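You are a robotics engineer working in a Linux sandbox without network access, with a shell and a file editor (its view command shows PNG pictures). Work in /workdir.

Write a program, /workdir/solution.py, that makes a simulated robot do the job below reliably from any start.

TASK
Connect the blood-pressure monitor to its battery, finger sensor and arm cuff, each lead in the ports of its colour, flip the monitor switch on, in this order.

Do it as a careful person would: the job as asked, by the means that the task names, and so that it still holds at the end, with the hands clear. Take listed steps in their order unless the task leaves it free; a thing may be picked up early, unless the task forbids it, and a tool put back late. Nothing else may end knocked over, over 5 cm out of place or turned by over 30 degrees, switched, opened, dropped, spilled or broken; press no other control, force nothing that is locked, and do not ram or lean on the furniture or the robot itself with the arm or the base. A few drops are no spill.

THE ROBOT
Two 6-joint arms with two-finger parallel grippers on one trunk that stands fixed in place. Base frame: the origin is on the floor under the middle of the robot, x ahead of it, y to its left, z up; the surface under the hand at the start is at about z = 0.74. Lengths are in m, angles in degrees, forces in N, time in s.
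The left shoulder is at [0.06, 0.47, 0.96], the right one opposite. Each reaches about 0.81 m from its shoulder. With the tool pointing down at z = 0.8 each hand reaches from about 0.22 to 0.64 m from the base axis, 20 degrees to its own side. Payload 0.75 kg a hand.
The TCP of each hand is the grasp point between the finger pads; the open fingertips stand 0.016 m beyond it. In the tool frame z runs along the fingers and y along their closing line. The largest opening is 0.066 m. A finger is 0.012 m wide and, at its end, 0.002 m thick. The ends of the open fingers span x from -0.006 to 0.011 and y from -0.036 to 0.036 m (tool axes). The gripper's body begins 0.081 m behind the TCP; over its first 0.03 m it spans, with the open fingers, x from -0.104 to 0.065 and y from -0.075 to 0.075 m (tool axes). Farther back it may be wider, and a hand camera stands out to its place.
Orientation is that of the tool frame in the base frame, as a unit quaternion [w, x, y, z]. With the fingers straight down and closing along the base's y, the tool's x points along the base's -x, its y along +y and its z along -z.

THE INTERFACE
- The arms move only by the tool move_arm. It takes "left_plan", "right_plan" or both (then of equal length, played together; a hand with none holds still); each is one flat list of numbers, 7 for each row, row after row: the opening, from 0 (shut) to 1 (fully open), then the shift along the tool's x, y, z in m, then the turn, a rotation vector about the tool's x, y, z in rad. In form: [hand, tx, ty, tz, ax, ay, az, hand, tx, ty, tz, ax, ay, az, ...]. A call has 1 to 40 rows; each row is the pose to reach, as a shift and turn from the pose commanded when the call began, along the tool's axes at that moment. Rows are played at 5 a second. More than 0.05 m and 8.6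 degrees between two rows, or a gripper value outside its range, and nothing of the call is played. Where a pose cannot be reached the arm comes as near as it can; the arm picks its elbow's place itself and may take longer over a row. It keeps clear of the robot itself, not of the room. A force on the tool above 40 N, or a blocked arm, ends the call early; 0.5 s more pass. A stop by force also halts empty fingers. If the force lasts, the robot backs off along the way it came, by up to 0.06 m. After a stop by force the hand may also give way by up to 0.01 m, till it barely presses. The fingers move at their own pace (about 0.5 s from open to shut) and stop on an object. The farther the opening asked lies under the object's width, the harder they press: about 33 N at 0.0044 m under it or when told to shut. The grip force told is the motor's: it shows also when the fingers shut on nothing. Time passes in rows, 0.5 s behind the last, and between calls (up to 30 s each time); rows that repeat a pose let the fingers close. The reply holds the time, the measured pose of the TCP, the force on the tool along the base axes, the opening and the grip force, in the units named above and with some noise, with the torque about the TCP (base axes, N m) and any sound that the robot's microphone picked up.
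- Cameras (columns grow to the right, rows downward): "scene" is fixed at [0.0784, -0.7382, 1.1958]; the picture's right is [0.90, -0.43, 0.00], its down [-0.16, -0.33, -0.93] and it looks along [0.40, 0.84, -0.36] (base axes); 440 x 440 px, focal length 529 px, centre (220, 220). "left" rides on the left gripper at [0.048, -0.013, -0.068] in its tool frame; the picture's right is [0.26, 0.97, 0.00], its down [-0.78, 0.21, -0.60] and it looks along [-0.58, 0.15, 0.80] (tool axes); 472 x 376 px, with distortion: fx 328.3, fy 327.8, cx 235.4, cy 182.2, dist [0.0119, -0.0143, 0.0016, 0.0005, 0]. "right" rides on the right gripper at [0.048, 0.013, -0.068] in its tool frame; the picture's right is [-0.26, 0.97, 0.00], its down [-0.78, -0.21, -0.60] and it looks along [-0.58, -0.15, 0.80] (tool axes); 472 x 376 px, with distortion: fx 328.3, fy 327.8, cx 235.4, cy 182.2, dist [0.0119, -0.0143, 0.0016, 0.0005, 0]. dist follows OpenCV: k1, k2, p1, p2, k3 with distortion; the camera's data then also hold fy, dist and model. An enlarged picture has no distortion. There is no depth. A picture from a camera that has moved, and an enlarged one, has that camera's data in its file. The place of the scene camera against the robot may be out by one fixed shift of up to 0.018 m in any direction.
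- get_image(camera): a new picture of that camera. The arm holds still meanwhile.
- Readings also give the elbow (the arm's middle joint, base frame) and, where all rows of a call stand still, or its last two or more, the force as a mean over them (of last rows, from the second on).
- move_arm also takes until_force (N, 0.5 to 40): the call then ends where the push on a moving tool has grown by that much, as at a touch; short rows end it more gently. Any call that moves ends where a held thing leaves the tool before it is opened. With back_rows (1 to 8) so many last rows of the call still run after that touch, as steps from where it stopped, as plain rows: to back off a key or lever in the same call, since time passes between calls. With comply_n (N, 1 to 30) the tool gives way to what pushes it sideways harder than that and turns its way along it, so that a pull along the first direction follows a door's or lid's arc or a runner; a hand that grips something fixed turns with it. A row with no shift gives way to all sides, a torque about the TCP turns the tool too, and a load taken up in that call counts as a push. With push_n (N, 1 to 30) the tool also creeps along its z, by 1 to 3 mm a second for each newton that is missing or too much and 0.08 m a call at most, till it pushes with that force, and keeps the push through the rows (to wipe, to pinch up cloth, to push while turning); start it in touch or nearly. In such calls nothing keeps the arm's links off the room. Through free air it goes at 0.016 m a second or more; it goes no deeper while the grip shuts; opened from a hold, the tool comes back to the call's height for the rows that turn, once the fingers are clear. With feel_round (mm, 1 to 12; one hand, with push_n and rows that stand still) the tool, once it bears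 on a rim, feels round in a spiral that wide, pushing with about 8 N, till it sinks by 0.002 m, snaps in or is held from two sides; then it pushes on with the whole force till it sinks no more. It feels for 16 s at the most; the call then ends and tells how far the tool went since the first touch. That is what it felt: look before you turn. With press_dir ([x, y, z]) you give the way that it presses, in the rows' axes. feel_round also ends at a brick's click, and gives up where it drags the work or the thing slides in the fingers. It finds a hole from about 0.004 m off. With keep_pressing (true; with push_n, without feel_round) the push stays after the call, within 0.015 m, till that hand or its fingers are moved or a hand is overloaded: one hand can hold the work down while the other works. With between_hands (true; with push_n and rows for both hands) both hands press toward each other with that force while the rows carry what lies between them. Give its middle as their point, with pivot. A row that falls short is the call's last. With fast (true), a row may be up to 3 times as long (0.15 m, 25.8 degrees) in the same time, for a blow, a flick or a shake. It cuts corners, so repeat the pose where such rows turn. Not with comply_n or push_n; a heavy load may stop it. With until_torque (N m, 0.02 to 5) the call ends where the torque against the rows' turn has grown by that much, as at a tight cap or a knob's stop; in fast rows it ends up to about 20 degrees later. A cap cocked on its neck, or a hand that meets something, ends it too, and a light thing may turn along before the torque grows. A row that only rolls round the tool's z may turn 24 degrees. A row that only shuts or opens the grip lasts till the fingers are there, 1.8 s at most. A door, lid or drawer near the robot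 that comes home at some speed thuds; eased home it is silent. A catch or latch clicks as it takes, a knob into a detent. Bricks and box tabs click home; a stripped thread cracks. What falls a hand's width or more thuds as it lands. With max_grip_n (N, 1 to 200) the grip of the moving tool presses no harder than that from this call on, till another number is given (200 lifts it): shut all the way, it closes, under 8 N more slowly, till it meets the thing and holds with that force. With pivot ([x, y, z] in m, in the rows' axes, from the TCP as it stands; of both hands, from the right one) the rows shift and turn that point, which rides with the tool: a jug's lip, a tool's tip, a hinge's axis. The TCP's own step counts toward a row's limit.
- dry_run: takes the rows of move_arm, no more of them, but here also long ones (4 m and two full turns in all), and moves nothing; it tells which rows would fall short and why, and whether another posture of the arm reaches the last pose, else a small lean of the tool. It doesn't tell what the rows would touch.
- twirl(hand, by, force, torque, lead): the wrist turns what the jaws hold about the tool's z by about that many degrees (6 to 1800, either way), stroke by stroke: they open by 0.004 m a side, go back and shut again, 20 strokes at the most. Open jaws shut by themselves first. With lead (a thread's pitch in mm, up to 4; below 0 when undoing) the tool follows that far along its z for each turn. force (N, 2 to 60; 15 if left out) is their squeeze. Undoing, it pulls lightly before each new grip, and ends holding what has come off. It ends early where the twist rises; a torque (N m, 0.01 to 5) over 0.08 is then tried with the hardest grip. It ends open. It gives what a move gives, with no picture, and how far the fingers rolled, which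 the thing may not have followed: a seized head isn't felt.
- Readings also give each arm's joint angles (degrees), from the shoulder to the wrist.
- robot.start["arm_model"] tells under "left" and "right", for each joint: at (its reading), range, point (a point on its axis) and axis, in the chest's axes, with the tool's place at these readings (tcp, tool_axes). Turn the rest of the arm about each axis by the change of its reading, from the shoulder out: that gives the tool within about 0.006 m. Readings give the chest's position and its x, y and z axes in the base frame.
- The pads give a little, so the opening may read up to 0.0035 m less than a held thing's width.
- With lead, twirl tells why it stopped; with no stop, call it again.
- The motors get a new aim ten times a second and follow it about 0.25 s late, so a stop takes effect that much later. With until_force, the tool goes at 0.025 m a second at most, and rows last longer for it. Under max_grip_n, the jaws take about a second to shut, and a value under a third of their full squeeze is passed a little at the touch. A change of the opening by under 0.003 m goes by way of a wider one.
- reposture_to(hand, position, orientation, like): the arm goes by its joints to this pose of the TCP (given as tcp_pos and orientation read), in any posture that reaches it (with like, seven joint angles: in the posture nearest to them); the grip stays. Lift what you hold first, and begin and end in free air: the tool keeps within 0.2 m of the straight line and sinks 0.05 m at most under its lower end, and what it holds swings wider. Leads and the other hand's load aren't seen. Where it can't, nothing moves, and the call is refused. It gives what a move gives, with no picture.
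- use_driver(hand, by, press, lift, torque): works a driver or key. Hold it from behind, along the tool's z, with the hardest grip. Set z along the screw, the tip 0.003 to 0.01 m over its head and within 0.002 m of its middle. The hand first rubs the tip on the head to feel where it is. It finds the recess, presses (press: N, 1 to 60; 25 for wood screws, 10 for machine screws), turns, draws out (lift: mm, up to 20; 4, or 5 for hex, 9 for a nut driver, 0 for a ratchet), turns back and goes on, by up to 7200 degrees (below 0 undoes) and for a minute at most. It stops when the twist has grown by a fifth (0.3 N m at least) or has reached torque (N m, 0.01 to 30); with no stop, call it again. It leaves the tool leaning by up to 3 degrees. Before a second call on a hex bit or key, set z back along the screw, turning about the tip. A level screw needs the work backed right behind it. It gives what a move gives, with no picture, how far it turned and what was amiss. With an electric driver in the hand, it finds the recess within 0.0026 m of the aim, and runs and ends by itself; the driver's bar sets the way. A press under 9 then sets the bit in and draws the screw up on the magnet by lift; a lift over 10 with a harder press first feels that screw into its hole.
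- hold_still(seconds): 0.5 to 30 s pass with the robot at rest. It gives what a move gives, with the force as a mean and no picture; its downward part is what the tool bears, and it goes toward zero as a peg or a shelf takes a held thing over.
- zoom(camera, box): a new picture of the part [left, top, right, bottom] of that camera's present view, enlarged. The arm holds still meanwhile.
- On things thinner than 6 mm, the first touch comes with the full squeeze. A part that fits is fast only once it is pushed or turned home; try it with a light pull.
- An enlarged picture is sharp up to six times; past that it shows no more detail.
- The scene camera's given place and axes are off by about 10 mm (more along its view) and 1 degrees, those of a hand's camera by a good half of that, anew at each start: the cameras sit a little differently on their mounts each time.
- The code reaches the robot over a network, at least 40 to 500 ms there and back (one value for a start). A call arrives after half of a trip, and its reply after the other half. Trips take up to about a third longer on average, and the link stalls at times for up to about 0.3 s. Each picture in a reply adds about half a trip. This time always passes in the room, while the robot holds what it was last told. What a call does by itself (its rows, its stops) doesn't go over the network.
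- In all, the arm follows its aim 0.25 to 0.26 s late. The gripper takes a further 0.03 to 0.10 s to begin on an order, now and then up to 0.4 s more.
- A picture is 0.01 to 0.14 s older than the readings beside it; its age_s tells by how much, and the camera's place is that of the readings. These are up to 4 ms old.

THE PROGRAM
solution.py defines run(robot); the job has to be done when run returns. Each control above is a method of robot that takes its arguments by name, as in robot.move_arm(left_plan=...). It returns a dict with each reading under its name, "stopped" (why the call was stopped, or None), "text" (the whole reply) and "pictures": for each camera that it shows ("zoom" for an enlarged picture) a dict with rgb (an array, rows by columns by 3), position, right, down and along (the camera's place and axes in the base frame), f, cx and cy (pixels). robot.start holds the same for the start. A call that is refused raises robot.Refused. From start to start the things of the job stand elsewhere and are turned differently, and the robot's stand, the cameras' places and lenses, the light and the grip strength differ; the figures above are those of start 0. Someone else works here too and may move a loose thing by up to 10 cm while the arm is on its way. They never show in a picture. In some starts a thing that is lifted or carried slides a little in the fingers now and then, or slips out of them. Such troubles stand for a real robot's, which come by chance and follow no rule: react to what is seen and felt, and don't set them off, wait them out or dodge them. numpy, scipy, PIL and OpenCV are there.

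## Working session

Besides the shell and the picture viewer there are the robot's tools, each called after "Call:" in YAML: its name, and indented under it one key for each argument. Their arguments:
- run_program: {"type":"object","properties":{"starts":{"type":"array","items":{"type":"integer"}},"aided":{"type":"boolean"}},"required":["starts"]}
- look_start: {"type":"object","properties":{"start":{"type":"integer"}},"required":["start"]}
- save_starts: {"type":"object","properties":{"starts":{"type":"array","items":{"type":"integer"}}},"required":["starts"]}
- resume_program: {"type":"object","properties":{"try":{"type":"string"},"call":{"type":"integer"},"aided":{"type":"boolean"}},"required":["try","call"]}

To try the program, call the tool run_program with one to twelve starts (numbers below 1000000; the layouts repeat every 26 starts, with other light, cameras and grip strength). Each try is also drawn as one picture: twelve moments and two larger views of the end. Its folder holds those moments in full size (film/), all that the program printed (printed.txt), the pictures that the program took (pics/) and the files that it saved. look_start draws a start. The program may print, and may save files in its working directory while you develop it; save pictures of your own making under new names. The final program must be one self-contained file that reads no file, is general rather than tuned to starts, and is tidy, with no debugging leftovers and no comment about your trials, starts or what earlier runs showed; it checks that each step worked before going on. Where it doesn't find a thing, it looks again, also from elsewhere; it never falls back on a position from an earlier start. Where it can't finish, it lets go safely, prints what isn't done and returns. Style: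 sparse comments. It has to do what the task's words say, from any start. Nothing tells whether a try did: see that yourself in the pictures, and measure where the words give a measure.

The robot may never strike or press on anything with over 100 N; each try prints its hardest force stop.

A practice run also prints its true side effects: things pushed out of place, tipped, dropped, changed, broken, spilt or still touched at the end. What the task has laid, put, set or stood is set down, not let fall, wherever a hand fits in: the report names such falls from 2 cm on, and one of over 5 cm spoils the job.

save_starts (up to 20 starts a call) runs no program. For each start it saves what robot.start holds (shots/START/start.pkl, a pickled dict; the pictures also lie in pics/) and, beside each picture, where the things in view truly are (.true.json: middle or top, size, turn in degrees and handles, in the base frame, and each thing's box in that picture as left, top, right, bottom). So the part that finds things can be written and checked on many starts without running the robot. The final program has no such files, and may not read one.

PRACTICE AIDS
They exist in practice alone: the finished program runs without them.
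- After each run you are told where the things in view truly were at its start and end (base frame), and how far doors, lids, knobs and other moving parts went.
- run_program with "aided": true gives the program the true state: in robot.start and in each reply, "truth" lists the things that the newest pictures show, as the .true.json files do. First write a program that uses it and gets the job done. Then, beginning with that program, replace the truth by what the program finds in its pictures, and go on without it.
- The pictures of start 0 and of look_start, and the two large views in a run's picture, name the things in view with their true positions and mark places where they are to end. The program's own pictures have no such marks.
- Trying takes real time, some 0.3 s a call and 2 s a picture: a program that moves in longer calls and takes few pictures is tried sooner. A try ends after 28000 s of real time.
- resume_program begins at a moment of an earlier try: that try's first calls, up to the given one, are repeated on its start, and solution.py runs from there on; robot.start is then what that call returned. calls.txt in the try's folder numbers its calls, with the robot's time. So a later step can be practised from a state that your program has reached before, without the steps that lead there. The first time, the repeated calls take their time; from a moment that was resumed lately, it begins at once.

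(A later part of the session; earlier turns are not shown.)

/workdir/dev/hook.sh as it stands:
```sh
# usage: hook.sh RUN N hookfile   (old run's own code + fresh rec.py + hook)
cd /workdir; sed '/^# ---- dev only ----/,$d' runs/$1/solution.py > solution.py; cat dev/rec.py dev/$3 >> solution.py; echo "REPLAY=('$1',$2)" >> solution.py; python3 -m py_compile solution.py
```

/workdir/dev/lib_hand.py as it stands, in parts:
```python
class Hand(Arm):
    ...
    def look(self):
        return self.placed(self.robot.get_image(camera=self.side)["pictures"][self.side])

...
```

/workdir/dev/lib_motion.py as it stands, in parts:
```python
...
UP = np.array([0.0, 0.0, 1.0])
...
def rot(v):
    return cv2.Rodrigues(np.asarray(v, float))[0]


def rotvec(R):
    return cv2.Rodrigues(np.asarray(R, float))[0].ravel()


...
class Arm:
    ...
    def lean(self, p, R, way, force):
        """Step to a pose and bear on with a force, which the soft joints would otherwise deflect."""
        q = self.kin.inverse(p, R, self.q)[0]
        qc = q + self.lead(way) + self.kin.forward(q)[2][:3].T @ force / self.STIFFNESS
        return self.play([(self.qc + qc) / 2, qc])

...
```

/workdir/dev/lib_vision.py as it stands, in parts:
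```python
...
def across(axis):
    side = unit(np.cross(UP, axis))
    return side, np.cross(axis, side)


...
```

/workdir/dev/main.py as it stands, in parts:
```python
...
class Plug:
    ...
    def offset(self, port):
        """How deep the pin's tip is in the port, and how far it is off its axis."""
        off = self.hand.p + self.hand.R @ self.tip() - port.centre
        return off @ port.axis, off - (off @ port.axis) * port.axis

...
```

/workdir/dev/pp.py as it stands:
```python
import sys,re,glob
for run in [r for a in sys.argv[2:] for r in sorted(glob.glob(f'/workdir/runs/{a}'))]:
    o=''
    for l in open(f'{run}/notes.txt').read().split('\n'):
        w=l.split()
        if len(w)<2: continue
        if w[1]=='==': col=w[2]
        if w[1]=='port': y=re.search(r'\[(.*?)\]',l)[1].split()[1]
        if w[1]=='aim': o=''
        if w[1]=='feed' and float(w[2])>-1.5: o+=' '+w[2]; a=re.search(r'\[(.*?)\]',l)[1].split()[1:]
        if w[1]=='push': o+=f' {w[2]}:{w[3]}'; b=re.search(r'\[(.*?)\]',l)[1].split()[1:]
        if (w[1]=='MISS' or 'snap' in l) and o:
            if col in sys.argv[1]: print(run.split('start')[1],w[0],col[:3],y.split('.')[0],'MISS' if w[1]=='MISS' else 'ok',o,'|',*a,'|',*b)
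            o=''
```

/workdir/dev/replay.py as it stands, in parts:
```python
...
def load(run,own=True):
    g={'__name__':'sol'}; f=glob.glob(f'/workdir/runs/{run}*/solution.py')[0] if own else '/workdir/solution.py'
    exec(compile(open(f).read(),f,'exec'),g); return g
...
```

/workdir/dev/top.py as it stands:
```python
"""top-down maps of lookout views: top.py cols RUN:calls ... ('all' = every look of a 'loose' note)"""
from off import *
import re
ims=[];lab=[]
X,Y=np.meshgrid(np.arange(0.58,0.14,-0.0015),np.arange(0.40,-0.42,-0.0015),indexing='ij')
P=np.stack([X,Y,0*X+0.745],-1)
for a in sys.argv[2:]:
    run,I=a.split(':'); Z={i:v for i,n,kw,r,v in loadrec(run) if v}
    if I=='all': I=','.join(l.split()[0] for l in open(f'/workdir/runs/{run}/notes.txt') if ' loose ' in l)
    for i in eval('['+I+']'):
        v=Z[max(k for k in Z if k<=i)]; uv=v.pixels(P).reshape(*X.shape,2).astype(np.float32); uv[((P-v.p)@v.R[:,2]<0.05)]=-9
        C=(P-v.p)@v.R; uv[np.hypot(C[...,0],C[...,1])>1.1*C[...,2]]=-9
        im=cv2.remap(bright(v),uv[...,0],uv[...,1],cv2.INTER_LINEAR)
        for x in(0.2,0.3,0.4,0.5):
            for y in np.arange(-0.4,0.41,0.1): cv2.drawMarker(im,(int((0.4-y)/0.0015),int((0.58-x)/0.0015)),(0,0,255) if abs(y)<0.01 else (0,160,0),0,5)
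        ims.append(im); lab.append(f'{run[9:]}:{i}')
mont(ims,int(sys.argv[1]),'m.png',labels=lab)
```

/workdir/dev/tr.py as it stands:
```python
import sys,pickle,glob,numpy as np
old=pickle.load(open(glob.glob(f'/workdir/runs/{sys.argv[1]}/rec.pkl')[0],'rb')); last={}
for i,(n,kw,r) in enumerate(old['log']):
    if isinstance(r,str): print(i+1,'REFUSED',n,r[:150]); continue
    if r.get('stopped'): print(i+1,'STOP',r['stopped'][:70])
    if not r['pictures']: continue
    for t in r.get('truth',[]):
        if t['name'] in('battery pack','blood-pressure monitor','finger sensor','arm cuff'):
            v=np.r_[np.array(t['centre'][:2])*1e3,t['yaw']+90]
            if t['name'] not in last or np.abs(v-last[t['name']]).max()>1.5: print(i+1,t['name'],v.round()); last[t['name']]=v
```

```bash
cd /workdir/dev; python3 top.py 3 024_start5:14,162,189,235,238,338,626,651,675,743,767,812; python3 tr.py 024_start5; python3 pp.py blue "024_*"
```

```text
3 arm cuff [ 584. -280.    2.]
3 finger sensor [ 554. -131.   -5.]
3 battery pack [577. 277.   4.]
3 blood-pressure monitor [600.  70.   0.]
206 STOP stopped in row 2 (left hand): the held thing left the tool; the comman
290 STOP stopped in row 2 (right hand): the force on the tool passed its limit 
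405 finger sensor [ 563. -139.   -1.]
582 finger sensor [ 558. -146.    1.]
626 finger sensor [ 570. -149.    3.]
0 263 blu -17 ok  -1.0 -0.3 0.8 1.1 1.3 1.6 2.7 3.0 3.2 4.0 2:6.2 2:8.0 2:8.4 5:9.2 8:12.1 | 0.3 0.2 | 0.6 -0.7
0 321 blu -118 MISS  -1.3 -0.1 0.0 0.2 0.3 0.5 2:1.6 2:2.1 5:3.0 | 0.8 -0.2 | 0.8 -0.1
0 361 blu -118 ok  -1.2 -0.2 0.2 0.2 0.2 0.5 1.6 1.9 2.2 2.4 2:3.4 5:6.4 5:7.1 6:7.8 7:8.3 8:8.6 9:9.0 10:9.2 11:9.4 12:11.1 13:13.7 | 0.8 -0.3 | 0.7 -0.8
11 249 blu 7 ok  0.0 0.0 1.1 1.6 1.7 1.9 2.0 2:3.3 2:5.7 2:7.6 2:8.3 5:9.8 5:12.7 | 0.2 -0.1 | 0.2 -0.9
11 340 blu -112 ok  -1.2 -0.6 -0.4 1.1 1.6 2.0 2.9 3.0 3.0 3.2 2:4.5 2:5.0 5:6.5 5:7.4 6:8.5 7:9.0 8:9.3 9:10.4 10:12.2 11:14.3 | -0.3 -0.5 | -0.5 -0.8
14 267 blu 24 ok  -1.1 -0.2 0.4 0.7 1.3 1.6 1.8 2.3 2.8 3.8 4.0 4.4 2:5.8 2:6.5 5:7.2 8:7.7 11:8.3 14:10.6 14:12.7 | -0.1 -0.3 | -1.4 -1.5
14 343 blu -74 ok  -0.8 -0.3 -0.1 0.6 1.0 1.3 2.4 2.7 3.0 4.5 2:6.0 5:6.4 6:6.6 7:6.8 8:6.9 9:7.1 10:7.2 11:7.6 12:7.8 13:8.3 14:8.9 15:9.7 16:11.3 17:13.7 18:17.2 | -0.2 -0.3 | -3.9 -2.7
20 246 blu -31 ok  -0.4 0.2 0.4 1.1 1.3 1.5 1.9 2.4 2.5 2:2.9 5:5.9 5:6.2 8:7.7 8:8.2 11:10.5 11:12.6 | 0.7 -0.1 | 1.8 0.7
20 345 blu -170 ok  -1.2 -1.0 0.6 0.8 1.9 2.2 2.4 2.8 3.1 3.3 2:3.5 5:4.8 5:5.8 8:7.3 9:7.8 10:8.2 11:8.5 12:8.7 13:8.9 14:9.7 15:10.4 16:11.7 17:12.8 18:14.9 19:17.7 | 0.5 -0.1 | 0.3 -0.8
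23 256 blu 3 ok  -0.6 -0.2 1.1 1.9 2.1 2.3 2.3 2.8 3.2 3.5 2:4.0 5:4.5 8:6.6 8:8.7 8:9.1 11:11.5 11:13.3 | 0.1 -0.7 | 0.4 -0.8
23 323 blu -106 ok  -0.9 -0.5 0.8 1.0 1.2 1.4 1.6 1.9 2:4.4 2:5.6 5:6.9 6:7.3 7:7.6 8:8.1 9:8.7 10:9.2 11:10.6 12:12.8 | 0.4 -0.5 | 0.7 -1.1
5 293 blu -8 MISS  -0.8 -0.4 0.0 0.6 0.7 0.8 2:3.2 2:6.9 2:8.1 2:8.4 5:8.5 8:8.8 11:9.2 14:9.9 17:10.7 20:11.6 | 0.4 -0.3 | 0.7 -3.1
5 331 blu -8 ok  0.2 0.2 0.8 0.9 2.8 3.2 3.3 3.9 5.5 2:6.6 2:6.7 5:7.1 8:8.0 11:9.0 11:9.3 14:11.4 14:13.2 | 0.1 0.1 | 0.1 -0.1
5 402 blu -130 MISS  -1.1 -0.3 0.1 0.7 0.7 0.8 0.9 2:1.1 5:4.0 5:6.9 5:7.4 6:7.5 7:7.6 8:7.7 9:7.8 10:8.1 11:8.2 12:8.3 13:8.6 14:8.7 15:9.5 16:10.5 17:12.3 18:20.5 19:30.1 | 0.6 -0.4 | -6.7 -1.6
5 437 blu -130 MISS  -1.3 -0.7 -0.2 0.0 0.4 0.8 1.5 2.0 2.4 2.8 3.2 3.6 2:4.3 5:4.8 | 0.4 0.2 | 0.6 0.5
5 470 blu -130 MISS  -0.7 0.2 0.6 1.0 1.4 1.6 2.1 3.5 4.5 2:4.8 5:5.0 | 0.6 0.6 | 0.7 0.3
5 504 blu -130 MISS  -1.4 -0.8 -0.0 0.5 1.0 1.7 1.9 2.0 2.6 3.0 4.2 2:4.6 5:4.8 | 0.4 0.4 | 0.4 0.4
5 579 blu -143 MISS  -0.3 -0.1 0.0 0.1 0.3 2:0.5 5:2.6 5:4.6 5:6.1 5:6.6 6:7.6 7:8.0 8:8.1 9:8.3 10:8.6 11:9.2 12:10.7 13:11.2 14:14.1 15:18.4 16:24.1 | 0.7 -0.1 | -3.9 -0.5
5 619 blu -143 ok  -0.5 -0.3 -0.1 0.0 0.2 2:3.0 2:4.9 2:5.7 5:6.4 6:7.0 7:7.5 8:7.9 9:8.5 10:8.7 11:9.3 12:10.0 13:11.6 14:14.7 15:18.7 16:23.4 | 0.6 -0.3 | -4. -2.1
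```

View /workdir/dev/m.png

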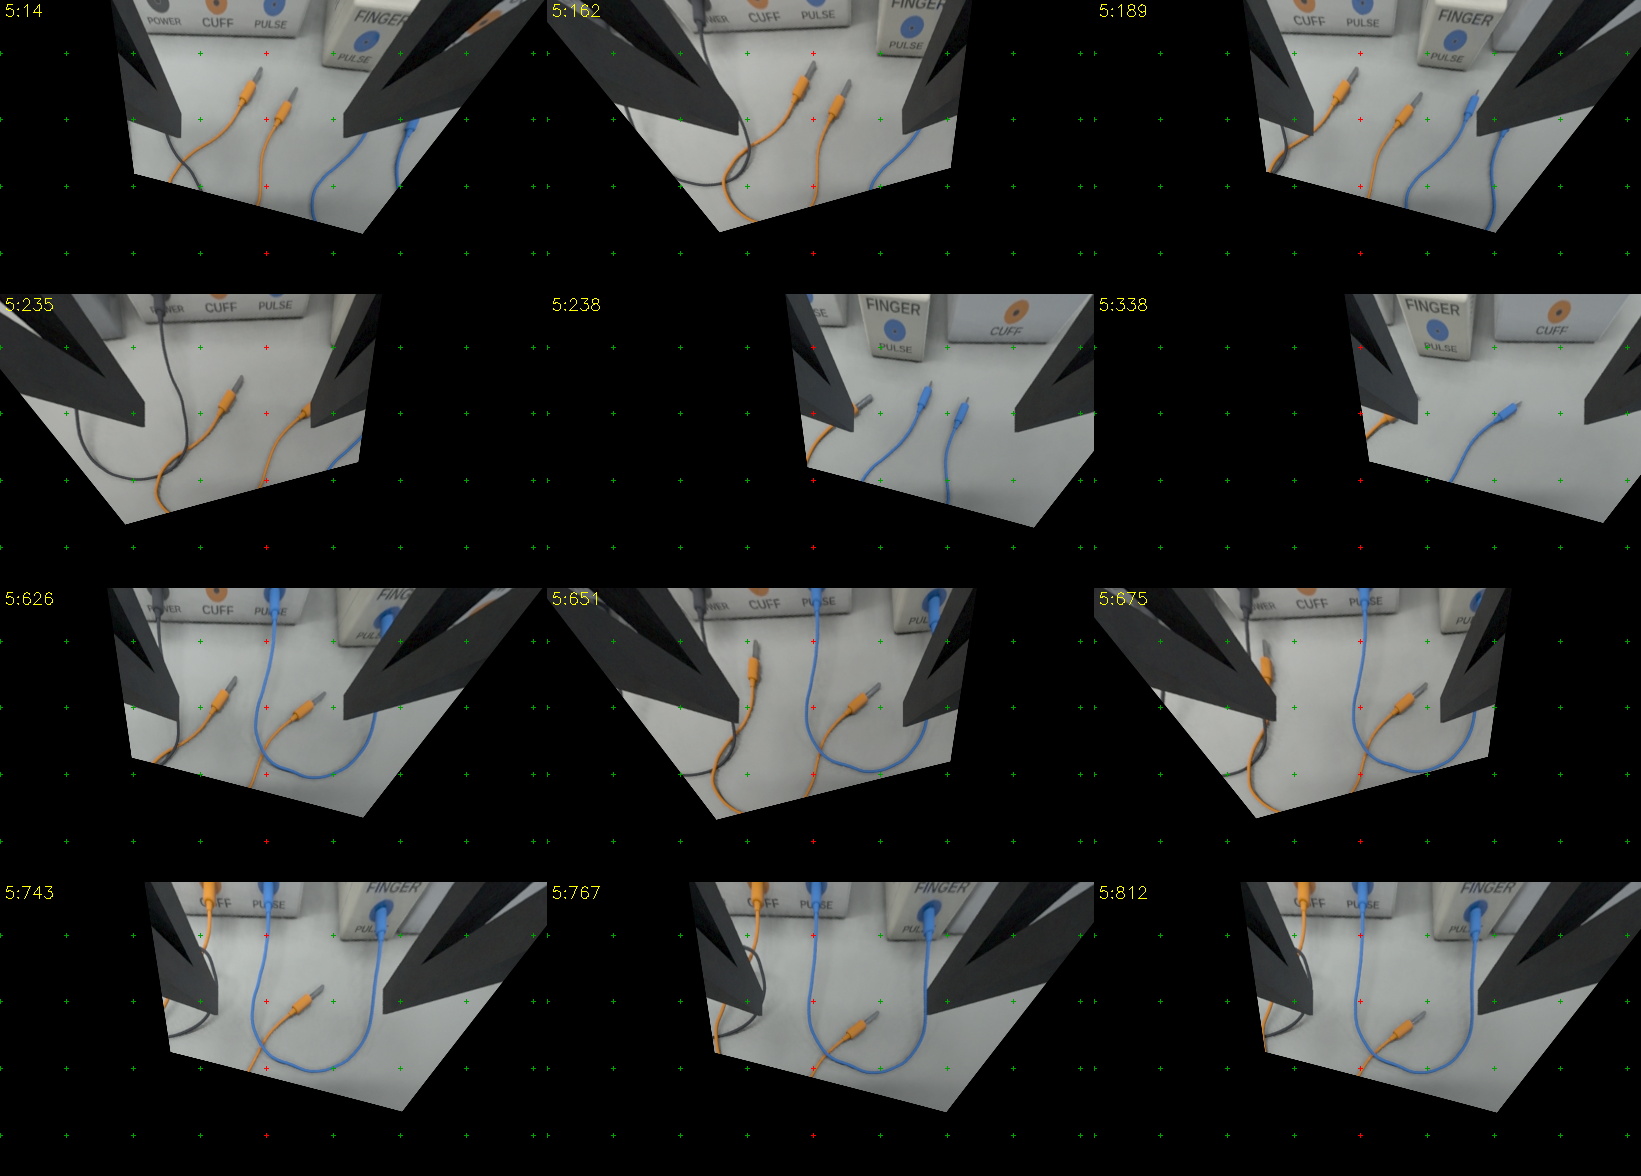

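```bash
cd /workdir/dev; python3 ins.py "024_*"; awk '$1>=277 && $1<=293 || $1>=315 && $1<=331 || $1>=377 && $1<=402 || $1>=423 && $1<=437 || $1>=600 && $1<=620' ../runs/024_start5/notes.txt | cut -c1-120
```

```text
start0   113 l black  blood- depth  -1.0 side -0.0 up -0.6 dyaw   0 tilt   1 cz -1 | read  -0.2 [ 0.   0.3 -0.2] 0 ok   F 11 44.7 44.5
start0   177 l black  batter depth  -1.8 side -0.7 up  0.4 dyaw   0 tilt   1 cz  0 | read  -0.8 [-0.1  0.2  0.8] 0 ok   F 11 44.9 43.7
start0   249 r blue   blood- depth   1.0 side -0.0 up  1.0 dyaw   0 tilt   0 cz  1 | read  -1.0 [0.  0.6 0.7] 0.0  ok   F 8 44.8 44.1
start0   312 r blue   finger depth   0.0 side -1.0 up  0.0 dyaw  -1 tilt   0 cz  0 | read  -1.3 [ 0.2  0.8 -0. ] 0 MISS F 5 44.7 44.3
start0   341 r blue   finger depth  -0.9 side -0.8 up  1.0 dyaw   0 tilt   0 cz  1 | read  -1.2 [0.1 0.3 0.7] 0.1  ok   F 13 44.7 44.3
start0   464 l orange blood- depth  -1.0 side -1.0 up -1.0 dyaw   0 tilt   0 cz -1 | read  -1.4 [ 0.  -2.  -0.8] 0 ok   F 8 44.7 44.5
start0   536 r orange arm cu depth   2.0 side -0.7 up  0.0 dyaw   0 tilt   0 cz  0 | read  -0.6 [-0.  -0.1  0.3] 0 ok   F 14 44.7 43.6
start11   55 l black  blood- depth  -1.0 side -1.0 up -0.2 dyaw   0 tilt   2 cz -1 | read  -1.2 [ 0.  -0.4 -0.2] 0 ok   F 11 44.3 42.5
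start11  120 l black  batter depth  -1.1 side  0.3 up  1.4 dyaw   1 tilt   1 cz  1 | read  -0.7 [-0.  -0.1  1.5] 0 ok   F 11 45.1 43.4
start11  237 r blue   blood- depth   1.0 side -0.0 up  1.0 dyaw   0 tilt   0 cz  1 | read  0.0 [-0.   0.2  0.4] 0. ok   F 5 44.6 43.2
start11  321 r blue   finger depth  -1.3 side  1.7 up  1.0 dyaw   0 tilt   0 cz  1 | read  -1.2 [-0.1  1.   0.4] 0 ok   F 11 44.4 44.2
start11  429 l orange blood- depth   1.0 side -15.8 up -6.2 dyaw  -3 tilt  -2 cz -5 | read  1.2 [  0.6 -16.5  -6.2] MISS F 0 48.4 43.4
start11  441 l orange blood- depth   2.0 side -0.8 up  0.4 dyaw  -3 tilt  -1 cz  1 | read  2.9 [ 0.  -0.4  0.9] 0. ok   F 20 48.4 43.4
start11  508 r orange arm cu depth  -0.1 side -1.3 up  0.0 dyaw   1 tilt   0 cz  0 | read  -1.1 [-0.  -0.4  0. ] 0 ok   F 8 44.9 44.1
start14   54 l black  blood- depth  -2.2 side  0.5 up  0.4 dyaw  -1 tilt   1 cz  0 | read  -1.4 [-0.   0.3  0.9] 0 ok   F 17 45.2 43.5
start14  117 l black  batter depth  -2.2 side  0.9 up -0.6 dyaw   0 tilt   1 cz -1 | read  -0.5 [-0.2  1.  -0.2] 0 ok   F 11 44.6 44.3
start14  249 r blue   blood- depth   0.9 side -0.4 up  1.0 dyaw   0 tilt   0 cz  1 | read  -1.1 [-0.   0.   0.1] 0 ok   F 14 44.4 44.3
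start14  319 r blue   finger depth   1.0 side -0.7 up  1.5 dyaw   1 tilt   1 cz  1 | read  -0.8 [-0.1  0.3  0.9] 0 ok   F 18 45.0 44.5
start14  434 l orange blood- depth  -0.1 side  0.2 up -1.0 dyaw   0 tilt   0 cz -1 | read  -0.7 [ 0.  -0.1 -0.9] 0 ok   F 14 44.8 44.8
start20   55 l black  blood- depth  -0.0 side  2.0 up  0.0 dyaw   1 tilt   0 cz  0 | read  -1.0 [0.1 0.7 0.1] 0.5  ok   F 8 44.9 44.2
start20  112 l black  batter depth  -1.0 side  0.0 up  0.4 dyaw   0 tilt   1 cz  0 | read  -1.2 [-0.  -0.5  0.5] 0 ok   F 8 44.9 44.6
start20  231 r blue   blood- depth   1.2 side  0.3 up  0.5 dyaw   1 tilt   1 cz  0 | read  -0.4 [-0.1 -0.5 -0.1] 0 ok   F 11 44.8 43.5
start20  321 r blue   finger depth  -0.3 side -1.3 up  0.5 dyaw   2 tilt   1 cz  0 | read  -1.2 [-0.1 -0.9  0.4] 0 ok   F 19 44.0 43.7
start20  390 l orange blood- depth   1.6 side  0.5 up -0.4 dyaw   0 tilt   1 cz -1 | read  -1.0 [ 0.   0.2 -0.1] 0 ok   F 11 45.0 43.8
start20  478 r orange arm cu depth   1.0 side -0.4 up  0.0 dyaw   1 tilt   0 cz  0 | read  -1.0 [ 0.  -0.1  0.7] 0 ok   F 14 43.6 43.5
start23   55 l black  blood- depth  -0.6 side -1.1 up  1.4 dyaw   0 tilt   1 cz  1 | read  -0.3 [0.  0.3 0.5] 0.0  ok   F 14 44.6 44.3
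start23  123 l black  batter depth  -1.3 side -1.7 up  1.4 dyaw   0 tilt   1 cz  1 | read  -0.1 [-0.  -0.   0.4] 0 ok   F 11 44.2 44.4
start23  240 r blue   blood- depth   0.5 side  1.3 up  2.5 dyaw   1 tilt   1 cz  2 | read  -0.6 [0.  1.  1.8] 0.2  ok   F 11 44.7 43.6
start23  306 r blue   finger depth   0.6 side -0.3 up  0.0 dyaw  -1 tilt   0 cz  0 | read  -0.9 [ 0.  -0.  -0.5] 0 ok   F 12 44.6 44.6
start23  369 l orange blood- depth   1.0 side -0.4 up  2.0 dyaw   0 tilt   0 cz  2 | read  -0.2 [-0.   0.2  2.1] 0 ok   F 8 44.9 44.5
start23  435 r orange arm cu depth  -1.0 side -0.3 up  0.0 dyaw   0 tilt   0 cz  0 | read  -1.1 [-0.   1.1  0. ] 0 ok   F 17 45.1 44.8
start5    82 l black  blood- depth   1.0 side -0.4 up  0.4 dyaw  -1 tilt   1 cz  0 | read  -0.8 [ 0.   0.3 -0.3] 0 ok   F 11 44.8 44.4
start5   141 l black  batter depth  -1.1 side  0.9 up -0.6 dyaw  -1 tilt   1 cz -1 | read  -1.2 [ 0.   0.1 -0.8] 0 ok   F 8 44.7 43.6
start5   277 r blue   blood- depth  -0.0 side  0.5 up -0.5 dyaw   1 tilt   1 cz -1 | read  -0.8 [-0.  -0.5  0.1] 0 MISS F 20 44.7 43.2
start5   315 r blue   blood- depth   1.0 side -0.1 up  0.9 dyaw   2 tilt   2 cz  0 | read  0.2 [-0.  -0.7  1. ] 0. ok   F 14 44.7 40.9
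start5   377 r blue   finger depth  -0.3 side -0.5 up -1.0 dyaw   1 tilt   0 cz -1 | read  -1.1 [-0.1 -1.1 -0.3] 0 MISS F 19 44.7 44.4
start5   423 r blue   finger depth   0.9 side -0.4 up -0.5 dyaw  -4 tilt   1 cz -1 | read  -1.3 [-0.  -0.4  0. ] 0 MISS F 5 44.7 43.1
start5   459 r blue   finger depth   1.9 side  1.1 up  0.0 dyaw  -3 tilt   0 cz  0 | read  -0.7 [0.  0.3 0.7] 0.4  MISS F 5 44.7 42.9
start5   491 r blue   finger depth   0.9 side  0.1 up  0.0 dyaw  -3 tilt   0 cz  0 | read  -1.4 [-0.  -0.4  0.1] 0 MISS F 5 44.7 42.7
start5   558 r blue   finger depth   1.0 side  1.9 up -0.5 dyaw   1 tilt   1 cz -1 | read  -0.3 [0.1 1.1 0. ] 0.1  MISS F 16 44.9 43.8
start5   600 r blue   finger depth   1.0 side  0.7 up -0.4 dyaw  -2 tilt  -3 cz  1 | read  -0.5 [ 0.   0.3 -0.3] 0 ok   F 16 44.9 45.7
start5   715 l orange blood- depth   0.0 side  0.0 up  0.0 dyaw   0 tilt   0 cz  0 | read  -1.5 [ 0.  -0.6 -0.3] 0 ok   F 14 44.3 44.0
277 held [  3.9  -0.1 -11.6] 43.2 48 0.0 11.9
277 track [0.  0.1 0.1] 0.23
277   feed -0.8 [-0.  -0.5  0.1] 0.4 [-10.  -13.8   5.3]
278   feed -0.4 [0.  0.7 0.4] 0.8 [-11.8 -16.7   5.6]
279   feed 0.0 [0.  1.  0.6] 1.1 [-11.5 -16.7   6.4]
280   feed 0.6 [ 0.   0.5 -0.2] 1.1 [-13.4 -17.4   7.4]
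281   feed 0.7 [ 0.   0.4 -0.3] 1.6 [-12.3 -16.6   6.3]
282   feed 0.8 [ 0.   0.4 -0.3] 2.1 [-10.2  -9.8   5.6]
283   push 2 3.2 [-0.   0.  -0.4] [-15.3 -18.5   9.2] 
284   push 2 6.9 [-0.   0.1 -0.3] [-17.2 -20.5   6. ] 
285   push 2 8.1 [ 0.   1.1 -1.4] [-22.9 -24.3  10.2] 
286   push 2 8.4 [ 0.   0.9 -1.8] [-27.1 -27.2  12.2] 
287   push 5 8.5 [ 0.  1. -2.] [-21.1 -14.6  11.2] 
288   push 8 8.8 [ 0.   1.  -2.2] [-21.3 -13.    9.6] 
289   push 11 9.2 [ 0.   1.1 -2.7] [-28.  -17.1  11.6] 
290   push 14 9.9 [-0.  1. -3.] [0.  0.6 2.6] 
291   push 17 10.7 [-0.   1.  -2.7] [-23.1  -4.    9. ] 
292   push 20 11.6 [-0.   0.7 -3.1] [-31.3 -14.    7.9] 
293 MISS blue
315 held [  2.4  -0.  -11.1] 40.9 46 0.0 11.8
315 track [0.  0.2 0.1] 0.23
315   feed 0.2 [-0.  -0.7  1. ] 0.0 [-6.3 -9.3  5.2]
316   feed 0.2 [-0.  -0.8 -0.1] 0.8 [ -9.2 -12.1   5.8]
317   feed 0.8 [-0.  -0.1 -0.3] 0.9 [-14.8 -17.5   7.5]
318   feed 0.9 [-0.  -0.  -0.3] 1.5 [-16.2 -20.7   7. ]
319   feed 2.8 [ 0.   0.1 -0. ] 0.1 [-15.5 -19.8   7.4]
320   feed 3.2 [ 0.   0.  -0.1] 0.5 [-15.  -21.2   8. ]
321   feed 3.3 [ 0.  0. -0.] 1.1 [-16.8 -20.2   7.4]
322   feed 3.9 [ 0.   0.4 -0.3] 1.1 [-17.8 -22.8   8.2]
323   feed 5.5 [0.  0.1 0.1] 0.2 [ -9.2 -10.4   7.2]
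324   push 2 6.6 [0.  0.1 0. ] [-18.6 -19.1   7.3] 
325   push 2 6.7 [ 0.   0.2 -0.1] [-16.7 -17.3   6.1] 
326   push 5 7.1 [0.  0.2 0.1] [-9.2 -3.8  6. ] 
327   push 8 8.0 [ 0.   0.3 -0.1] [-23.  -17.5   8.6] 
328   push 11 9.0 [-0.  -0.1 -0.4] [-26.5 -19.7   8. ] 
329   push 11 9.3 [-0.   0.  -0.5] [-28.6 -20.5   8.7] 
330   push 14 11.4 [-0.  -0.1 -0.1] [-19.4  -5.9   4.7] 
331   push 14 13.2 [ 0.   0.1 -0.1] [-30.  -18.6   7.5] heard: snap
377 held [  4.8  -0.1 -11.2] 44.4 53 0.0 11.7
377 track [-0.  -0.1  0. ] 0.24
377   feed -1.1 [-0.1 -1.1 -0.3] 0.0 [ -7.6 -11.3   6.4]
378   feed -0.3 [-0.1 -1.1 -0.5] 0.0 [ -9.  -11.    6.4]
379   feed 0.1 [-0.1 -0.7 -0.2] 0.5 [ -8.7 -10.7   4.8]
380   feed 0.7 [ 0.   0.4 -0.3] 0.6 [-12.4 -16.5   8.4]
381   feed 0.7 [ 0.1  0.5 -0.4] 1.3 [-12.2 -14.    7.5]
382   feed 0.8 [ 0.1  0.5 -0.4] 1.8 [-16.1 -15.2   8.4]
383   feed 0.9 [ 0.1  0.6 -0.4] 2.2 [-15.3 -14.6   9.4]
384   push 2 1.1 [ 0.1  0.7 -0.4] [-18.5 -16.8   9.6] 
385   push 5 4.0 [ 0.   0.4 -0.5] [-12.2  -8.9   6.1] 
386   push 5 6.9 [ 0.   0.3 -0.3] [-15.4 -11.9   6.5] 
387   push 5 7.4 [ 0.   0.5 -1.6] [-14.6 -12.7  10.6] 
388   push 6 7.5 [ 0.   0.5 -1.8] [-14.9 -11.    9.7] 
389   push 7 7.6 [ 0.   0.5 -2. ] [-18.1 -10.1  10.3] 
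390   push 8 7.7 [ 0.   0.4 -2.2] [-18.3 -10.2  10.6] 
391   push 9 7.8 [ 0.   0.5 -2.2] [-17.8  -8.9   9.5] 
392   push 10 8.1 [ 0.   0.5 -2. ] [-19.5 -11.1  11.1] 
393   push 11 8.2 [ 0.   0.5 -2.1] [-17.   -3.9  10.8] 
394   push 12 8.3 [ 0.   0.5 -2.1] [-18.6  -3.8   9.1] 
395   push 13 8.6 [ 0.   0.3 -2.3] [-19.6  -5.1   8.8] 
396   push 14 8.7 [ 0.   0.4 -2.3] [-23.7  -9.   10.5] 
397   push 15 9.5 [ 0.   0.4 -2.2] [-23.7  -9.7  10.3] 
398   push 16 10.5 [ 0.   0.2 -2.4] [-25.3  -8.7  11.9] 
399   push 17 12.3 [ 0.   0.2 -2.4] [-21.8  -2.8   9.6] 
400   push 18 20.5 [-0.5 -3.9 -2.4] [-14.9  -6.8   4.9] 
401   push 19 30.1 [-0.8 -6.7 -1.6] [-18.6  -7.3   8.1] 
402 MISS blue
423 held [  4.   -0.  -10.6] 43.1 49 0.0 11.6
423 track [-0.  -0.1 -0.1] 0.24
423   feed -1.3 [-0.  -0.4  0. ] 0.3 [ -8.7 -11.9   5.8]
424   feed -0.7 [0.  0.2 0.5] 0.4 [ -9.7 -11.7   6.5]
425   feed -0.2 [0.  0.3 0.6] 0.7 [-10.8 -11.8   5.5]
426   feed 0.0 [0.  0.1 0.8] 1.1 [-10.3 -10.4   5.9]
427   feed 0.4 [0.  0.2 0.7] 1.4 [-11.4 -11.2   7.9]
428   feed 0.8 [0.  0.3 0.6] 1.6 [-12.3 -12.4   7.6]
429   feed 1.5 [0.  0.4 0.7] 1.4 [-12.6 -13.3   8.8]
430   feed 2.0 [0.1 0.5 0.6] 1.5 [-15.  -14.8   8.9]
431   feed 2.4 [0.1 0.6 0.5] 1.7 [-16.6 -14.   10. ]
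432   feed 2.8 [0.1 0.6 0.5] 1.8 [-15.4 -10.6  10.5]
433   feed 3.2 [0.  0.3 0.2] 1.9 [-15.  -11.3  10.2]
434   feed 3.6 [0.  0.4 0.2] 2.1 [-14.5 -11.4   9.9]
435   push 2 4.3 [0.1 0.5 0.6] [-15.  -11.9   7.2] 
436   push 5 4.8 [0.1 0.6 0.5] [-18.1 -13.4   8.7] 
437 MISS blue
600 held [  4.3  -0.1 -11.3] 45.7 53 0.0 11.7
600 track [ 0.   0.1 -0.1] 0.23
600   feed -0.5 [ 0.   0.3 -0.3] 0.0 [ -8.4 -11.    5.2]
601   feed -0.3 [ 0.   0.5 -0.2] 0.6 [-5.6 -6.6  4.5]
602   feed -0.1 [ 0.   0.6 -0.2] 1.1 [-9.6 -7.9  4.6]
603   feed 0.0 [ 0.   0.6 -0.2] 1.7 [-13.4 -11.7   5.8]
604   feed 0.2 [ 0.   0.6 -0.3] 2.0 [-11.9  -8.6   7.2]
605   push 2 3.0 [0.  0.2 0.1] [-12.5 -12.1   7.4] 
606   push 2 4.9 [0.  0.5 0.1] [-12.8 -11.2   6.4] 
607   push 2 5.7 [0.  0.5 0.1] [-16.  -12.8   8.7] 
608   push 5 6.4 [ 0.   0.6 -1. ] [-12.9  -6.1  10.9] 
609   push 6 7.0 [ 0.   0.6 -1.1] [-12.6  -3.4  10.7] 
610   push 7 7.5 [ 0.   0.4 -1.3] [-19.3 -10.   10.7] 
611   push 8 7.9 [ 0.   0.4 -1.7] [-16.5  -7.1   9.6] 
612   push 9 8.5 [ 0.   0.3 -2.1] [-19.9 -10.7  11.6] 
613   push 10 8.7 [ 0.   0.4 -2.1] [-19.9 -10.9  11.5] 
614   push 11 9.3 [ 0.   0.4 -2. ] [-20.5 -11.5   9.9] 
615   push 12 10.0 [ 0.   0.5 -2.2] [-13.2  -2.4   5.3] 
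616   push 13 11.6 [-0.  -0.4 -2.2] [-21.1  -8.5   9.1] 
617   push 14 14.7 [-0.1 -1.6 -2.1] [-18.8  -7.4   7.7] 
618   push 15 18.7 [-0.1 -2.4 -2.1] [-20.5  -9.    9.7] 
619   push 16 23.4 [-0.2 -4.  -2.1] [-20.5  -8.9   7.5] heard: snap
```

```bash
cd /workdir/dev; cat h1.py h2.py off.py; cat > h3.py <<'EOF'
def HOOK(n):
    plug, port, way = n['Plug'], n['port'], n['way']; hand = plug.hand
    R, base = hand.R, hand.p
    side = across(port.axis)[0]
    def show(tag):
        try: v = plug.look()
        except Failed as e: print('look', e)
        T = {t['name']: t for t in REC.truth}
        pl = min((t for t in REC.truth if t['name'] == 'blue plug'), key=lambda t: np.linalg.norm(t['centre'] - hand.p)); s = T.get('finger sensor')
        d, a = plug.offset(port)
        print(tag, 'read %.1f' % (d * 1e3), a * 1e3, 'tilt %.1f' % np.degrees(plug.tilt), 'toolpitch %.1f' % np.degrees(rotvec(hand.R @ R.T) @ side), plug.centre * 1e3, hand.force, '| true', np.array(pl['centre']) * 1e3, pl['tilt'], pl['yaw'], s and (np.array(s['centre'][:2]) * 1e3, s['yaw']), hand.heard)
    show('start')
    for force in FORCES:
        R2 = rot(side * PITCH) @ R
        pivot = plug.centre
        p = base + ((hand.p - base) @ port.axis + 0.001) * port.axis + (R - R2) @ pivot
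        hand.lean(p, R2, way, force * port.axis - DOWN * UP)
        show(force)
        if 'snap' in hand.heard or plug.offset(port)[0] > 0.022: break
FORCES = [5, 5, 7, 9, 11, 12, 13, 14, 15, 16, 17, 18, 19, 20]
PITCH, DOWN = 0.0, 5
EOF
sh hook.sh 024_start5 386 h3.py; grep -c . ../runs/024_start5/calls.txt; sed -n 384,388p ../runs/024_start5/calls.txt | cut -c1-150
```

```text
from off import *
V=[]
L=loadlog('007'); V+=[(L[i][1],c) for i,c in((10,'black'),(12,'black'),(14,'black'),(25,'blue'),(27,'blue'))]
L=loadlog('008'); V+=[(L[i][1],c) for i,c in((9,'blue'),(25,'orange'))]
for run,k in(('010',[0,1]),('011',[0,4,7])):
    Z=[v for i,n,kw,r,v in loadrec(run) if n=='zoom' and v.opening==0]; V+=[(Z[j],'orange') for j in k]
ims=[]
for v,col in V:
    t=time.time(); c,tilt,q=fit_held(v,col,np.array([0.005,0,0.011]),np.radians(45)); print(col,c*1e3,np.degrees(tilt).round(1),q,round(time.time()-t,2))
    p,R,g=v.hand; w=v.moved(R.T,-R.T@p); P,o,s=rims(w,col,c,held_axis(tilt)); im=bright(v); uv=w.pixels(P); m=sample(v.finger_mask(),uv)<0.5
    dots(im,uv[s&m],(0,255,0),2); dots(im,uv[s&~m],(0,0,255),2); dots(im,w.pixels(c+held_axis(tilt)*(0.013+PLUGS[col][2])),(255,255,0),3); ims.append(im)
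mont(ims,4,'m.png',0.75)
from off import *
run=sys.argv[1]; sel=eval(sys.argv[2]); Z={i:v for i,n,kw,r,v in loadrec(run) if v}
ims=[]
for i,col in sel:
    v=Z[i]; c,tilt,q=fit_held(v,col,np.array([0.006,0,0.011]),np.radians(45),0.006,0.3); print(i,col,c*1e3,np.degrees(tilt).round(1),q)
    p,R,g=v.hand; w=v.moved(R.T,-R.T@p); P,o=rims(col,c,held_axis(tilt)); im=bright(v); uv=w.pixels(P); m=sample(v.finger_mask(),uv)<0.5
    im=cv2.resize(im,None,fx=1.5,fy=1.5,interpolation=cv2.INTER_CUBIC); uv=uv*1.5+.25
    dots(im,uv[:48],(0,255,0),1); dots(im,uv[48:],(0,0,255),1); ims.append(im[:420,130:580])
mont(ims,4,'m.png',0.85,labels=[s[0] for s in sel])
import sys,pickle,glob,json,time
for f in ('lib_motion','lib_vision'): exec(open(f'/workdir/dev/{f}.py').read())
from mont import mont
np.set_printoptions(precision=2,suppress=True,linewidth=170)
def q2R(q):
    w,*v=unit(q); return rot(2*np.arctan2(np.linalg.norm(v),w)*unit(v))
def bright(v): return np.ascontiguousarray((255*(v.rgb[...,::-1]/255.)**0.6).astype(np.uint8))
def dots(im,uv,c=(0,0,255),r=1):
    for u in uv:
        if np.all(np.abs(u)<5000): cv2.circle(im,tuple(np.round(u).astype(int)),r,c,-1)
def startview(s,side):
    st=pickle.load(open(f'/workdir/shots/{s}/start.pkl','rb'))
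    p,R,gap=np.array(st[side+'_tcp_pos']),q2R(st[side+'_orientation']),st[side+'_finger_gap']
    v=View(st['pictures'][side]).moved(R.T,-R.T@p)
    m,q=fit_mount(v,gap); w=m.moved(R,p); w.hand=(p,R,gap)
    w.white=np.median(w.rgb[:100,140:330].reshape(-1,3),axis=0)
    return w,q,(m.p-v.p)*1e3
def truth(s):
    th={}
    for c in ['scene','left','right']:
        for t in json.load(open(f'/workdir/shots/{s}/pics/000_{c}.true.json'))['things']: th[(t['name'],tuple(t['centre']))]=t
    return list(th.values())
def loadlog(run):
    out=[]
    for tag,d,a in pickle.load(open(glob.glob(f'/workdir/runs/{run}*/log.pkl')[0],'rb')):
        v=View.__new__(View); v.__dict__=d; out.append((tag,v,a))
    return out
exec(open('/workdir/dev/lib_hand.py').read())
def run(robot): pass
exec(open('/workdir/dev/rec.py').read())
def loadrec(run):
    """yields (index, name, kw, reply, view or None) with hands calibrated at their first get_image"""
    old=pickle.load(open(glob.glob(f'/workdir/runs/{run}/rec.pkl')[0],'rb'))
    class R: pass
    rb=R(); rb.start=_unpack(old['start'])
    H={s:Hand(rb,s) for s in('left','right')}; done=set(); out=[]
    for i,(n,kw,r) in enumerate(old['log']):
        if isinstance(r,str): continue
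        r=_unpack(r); v=None
        if n=='move_arm':
            for s,h in H.items():
                h.read(r)
                if s+'_plan' in kw: h.opening=kw[s+'_plan'][-7]
        elif n in('get_image','zoom') and kw['camera']!='scene':
            h=H[kw['camera']]; pic=list(r['pictures'].values())[0]
            if h.side not in done:
                done.add(h.side); h.look=lambda h=h,pic=pic:h.placed(pic); h.calibrate()
            v=h.placed(pic); v.side=h.side; v.opening=h.opening
        out.append((i+1,n,kw,r,v))
    return out
835
384 504.6 s move_arm
385 505.9 s move_arm
386 507.1 s move_arm
387 508.2 s move_arm
388 509.5 s move_arm
```

Call:
resume_program:
  try: "024_start5"
  call: 386
  aided: true

```text
start 5: the program ran to its end; ended at 560 s after 27 calls; force stops 1, the hardest at 40 N; side effects: vm blue lead b is still touched; picture: runs/025_start5/film.png
truly, at the start (base frame, m): orange lead middle [0.318, 0.064, 0.744]; orange plug middle [0.454, 0.022, 0.747], turned -119.0 degrees; orange plug middle [0.425, -0.031, 0.747], turned -119.0 degrees; black lead middle [0.296, 0.157, 0.744]; black plug middle [0.417, 0.211, 0.747], turned -78.0 degrees; black plug middle [0.429, 0.154, 0.747], turned -81.0 degrees; blue lead middle [0.298, -0.148, 0.743]; blue plug middle [0.431, -0.169, 0.746], turned -112.0 degrees; blue plug middle [0.408, -0.225, 0.746], turned -112.0 degrees; monitor switch middle [0.57, -0.014, 0.915], turned to -10.0 degrees (shut -10.0, open 10.0); blood-pressure monitor middle [0.6, 0.07, 0.843], turned -90.0 degrees; battery pack middle [0.577, 0.277, 0.808], turned -86.0 degrees; finger sensor middle [0.554, -0.131, 0.798], turned -95.0 degrees; arm cuff middle [0.584, -0.28, 0.854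], turned -88.0 degrees; float dome middle [0.425, 0.46, 0.757], turned 90.0 degrees
truly, at the end (base frame, m): orange lead middle [0.306, 0.084, 0.744]; orange plug middle [0.423, 0.062, 0.748], turned -124.0 degrees; orange plug middle [0.408, -0.064, 0.748], turned -141.0 degrees; black lead middle [0.381, 0.201, 0.759]; black plug middle [0.497, 0.272, 0.784], turned -87.0 degrees; black plug middle [0.52, 0.145, 0.784], turned -90.0 degrees; blue lead middle [0.378, -0.05, 0.761]; blue plug middle [0.524, -0.005, 0.785], turned -89.0 degrees; blue plug middle [0.491, -0.133, 0.784], turned -94.0 degrees; monitor switch middle [0.571, -0.014, 0.915], turned to -10.0 degrees (shut -10.0, open 10.0); finger sensor middle [0.571, -0.137, 0.798], turned -93.0 degrees; arm cuff middle [0.584, -0.28, 0.854], turned -88.0 degrees; blood-pressure monitor middle [0.601, 0.07, 0.843], turned -90.0 degrees; float dome middle [0.425, 0.46, 0.757], turned 90.0 degrees; battery pack middle [0.577, 0.277, 0.808], turned -86.0 degrees
truly, parts that move: monitor switch turns from -10 (shut) to 10 (open) degrees: -10 at the start, -10 to -10 on the way, -10 at the end
start read 6.9 [0.  0.3 1.1] tilt 41.7 toolpitch 0.0 [ 4.5 -0.1 11.1] [-15.4 -11.9   6.5] | true [ 472. -123.  784.] 93 -96.0 (array([ 554., -131.]), -95.0) 
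5 read 8.7 [0.1 0.7 0.5] tilt 41.7 toolpitch 0.0 [ 4.5 -0.1 11.1] [-8.4 -0.8 10.2] | true [ 472. -123.  784.] 93 -96.0 (array([ 554., -131.]), -95.0) 
5 read 8.7 [0.1 0.8 0.4] tilt 41.2 toolpitch 0.0 [ 4.5 -0.1 11.1] [-10.6  -4.   10.8] | true [ 472. -123.  784.] 93 -96.0 (array([ 554., -131.]), -95.0) 
7 read 8.6 [0.1 0.6 0.3] tilt 40.5 toolpitch 0.0 [ 4.4 -0.1 11.2] [-16.5  -8.2  11. ] | true [ 472. -123.  783.] 94 -95.0 (array([ 554., -131.]), -95.0) 
9 read 8.7 [0.1 0.6 0.2] tilt 40.1 toolpitch 0.3 [ 4.5 -0.1 11.1] [-20.7 -11.4  10.6] | true [ 472. -124.  783.] 94 -95.0 (array([ 554., -131.]), -95.0) 
11 read 8.7 [0.1 0.6 0.2] tilt 39.9 toolpitch 0.4 [ 4.5 -0.1 11. ] [-21.9 -11.9  10.7] | true [ 472. -124.  783.] 94 -95.0 (array([ 554., -131.]), -95.0) 
12 read 8.9 [0.1 0.6 0.2] tilt 39.9 toolpitch 0.4 [ 4.5 -0.1 11. ] [-17.8  -4.9  10.9] | true [ 473. -124.  783.] 94 -95.0 (array([ 554., -131.]), -95.0) 
13 read 9.3 [0.  0.3 0.3] tilt 39.6 toolpitch 0.4 [ 4.5 -0.1 11.1] [-16.6   0.8   8.9] | true [ 473. -124.  783.] 94 -95.0 (array([ 554., -131.]), -95.0) 
14 read 9.6 [0.1 0.5 0.2] tilt 39.6 toolpitch 0.4 [ 4.4 -0.1 11.1] [-21.6  -7.6   9.5] | true [ 473. -124.  783.] 94 -95.0 (array([ 554., -131.]), -95.0) 
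15 read 10.1 [0.  0.2 0.3] tilt 39.4 toolpitch 0.3 [ 4.5 -0.1 11.1] [-23.2  -6.   11.8] | true [ 474. -124.  783.] 95 -94.0 (array([ 555., -131.]), -95.0) 
16 read 11.3 [0.  0.4 0.7] tilt 39.3 toolpitch 0.3 [ 4.5 -0.1 11. ] [-23.5  -7.2  12.1] | true [ 475. -124.  783.] 95 -94.0 (array([ 556., -131.]), -95.0) 
17 read 12.5 [0.  0.  0.5] tilt 39.1 toolpitch 0.3 [ 4.6 -0.1 11. ] [-23.9  -8.6   8.6] | true [ 476. -124.  783.] 95 -94.0 (array([ 557., -131.]), -95.0) 
18 read 17.8 [-0.2 -1.9  0.2] tilt 39.9 toolpitch 0.1 [ 4.6 -0.1 10.8] [-16.3  -8.4   3.9] | true [ 483. -128.  783.] 94 -94.0 (array([ 564., -134.]), -94.0) 
19 read 27.6 [-0.8 -6.9  0.4] tilt 41.3 toolpitch -0.1 [ 4.6 -0.1 10.6] [-16.7  -7.7   4.9] | true [ 490. -133.  784.] 93 -94.0 (array([ 571., -137.]), -93.0)
```

```bash
cd /workdir/dev; python3 - <<'EOF'
import pickle
for s in (0,11,20,23,5,14):
    log=pickle.load(open(f'/workdir/runs/024_start{s}/rec.pkl','rb'))['log']
    import numpy as np
    for side in('left','right'):
        g=[r[side+'_grip_force'] for n,kw,r in log if not isinstance(r,str) and side+'_grip_force' in r and r[side+'_grip_force']>5]
        print(s,side,np.median(g),end=' ')
    print()
EOF
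cat > h4.py <<'EOF'
def HOOK(n):
    plug, port, way = n['Plug'], n['port'], n['way']; hand = plug.hand
    R0 = R = hand.R
    side = across(port.axis)[0]
    def show(tag):
        try: v = plug.look()
        except Failed as e: print('look', e)
        T = {t['name']: t for t in REC.truth}
        pl = min((t for t in REC.truth if t['name'] == 'blue plug'), key=lambda t: np.linalg.norm(t['centre'] - hand.p)); s = T.get('finger sensor')
        d, a = plug.offset(port)
        print(tag, 'read %.1f' % (d * 1e3), a[1:] * 1e3, 'body', body()[1][1:] * 1e3, 'tilt %.1f' % np.degrees(plug.tilt), 'tool %.1f' % np.degrees(rotvec(hand.R @ R0.T) @ side), hand.force, lateral[1:], '| true', pl['centre'][2], pl['tilt'], pl['yaw'], s and (np.array(s['centre'][:2]) * 1e3, s['yaw']), hand.heard)
    def body():
        b = hand.p + hand.R @ plug.centre - port.centre
        return b @ port.axis, b - (b @ port.axis) * port.axis
    lateral = np.zeros(3)
    show('start')
    for force in FORCES:
        along, aside = body()
        lateral = np.clip(lateral - GAIN * (aside - LIFT * UP), -4, 4)
        R = rot(side * PITCH) @ R
        hand.lean(port.centre + (along + 0.001) * port.axis + LIFT * UP - R @ plug.centre, R, way, force * port.axis + lateral - DOWN * UP)
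        show(force)
        if 'snap' in hand.heard or plug.offset(port)[0] > 0.022: break
FORCES = [2, 4, 5, 6, 7, 8, 9, 10, 11, 12, 13, 14, 15, 16, 17, 18, 19, 20]
PITCH, DOWN, GAIN, LIFT = 0.012, 2, 1000, 0.0005
EOF
sh hook.sh 024_start5 386 h4.py
```

```text
0 left 33.0 0 right 33.0 
11 left 33.0 11 right 32.9 
20 left 21.0 20 right 21.0 
23 left 33.0 23 right 33.0 
5 left 23.0 5 right 23.0 
14 left 24.0 14 right 24.0 
```

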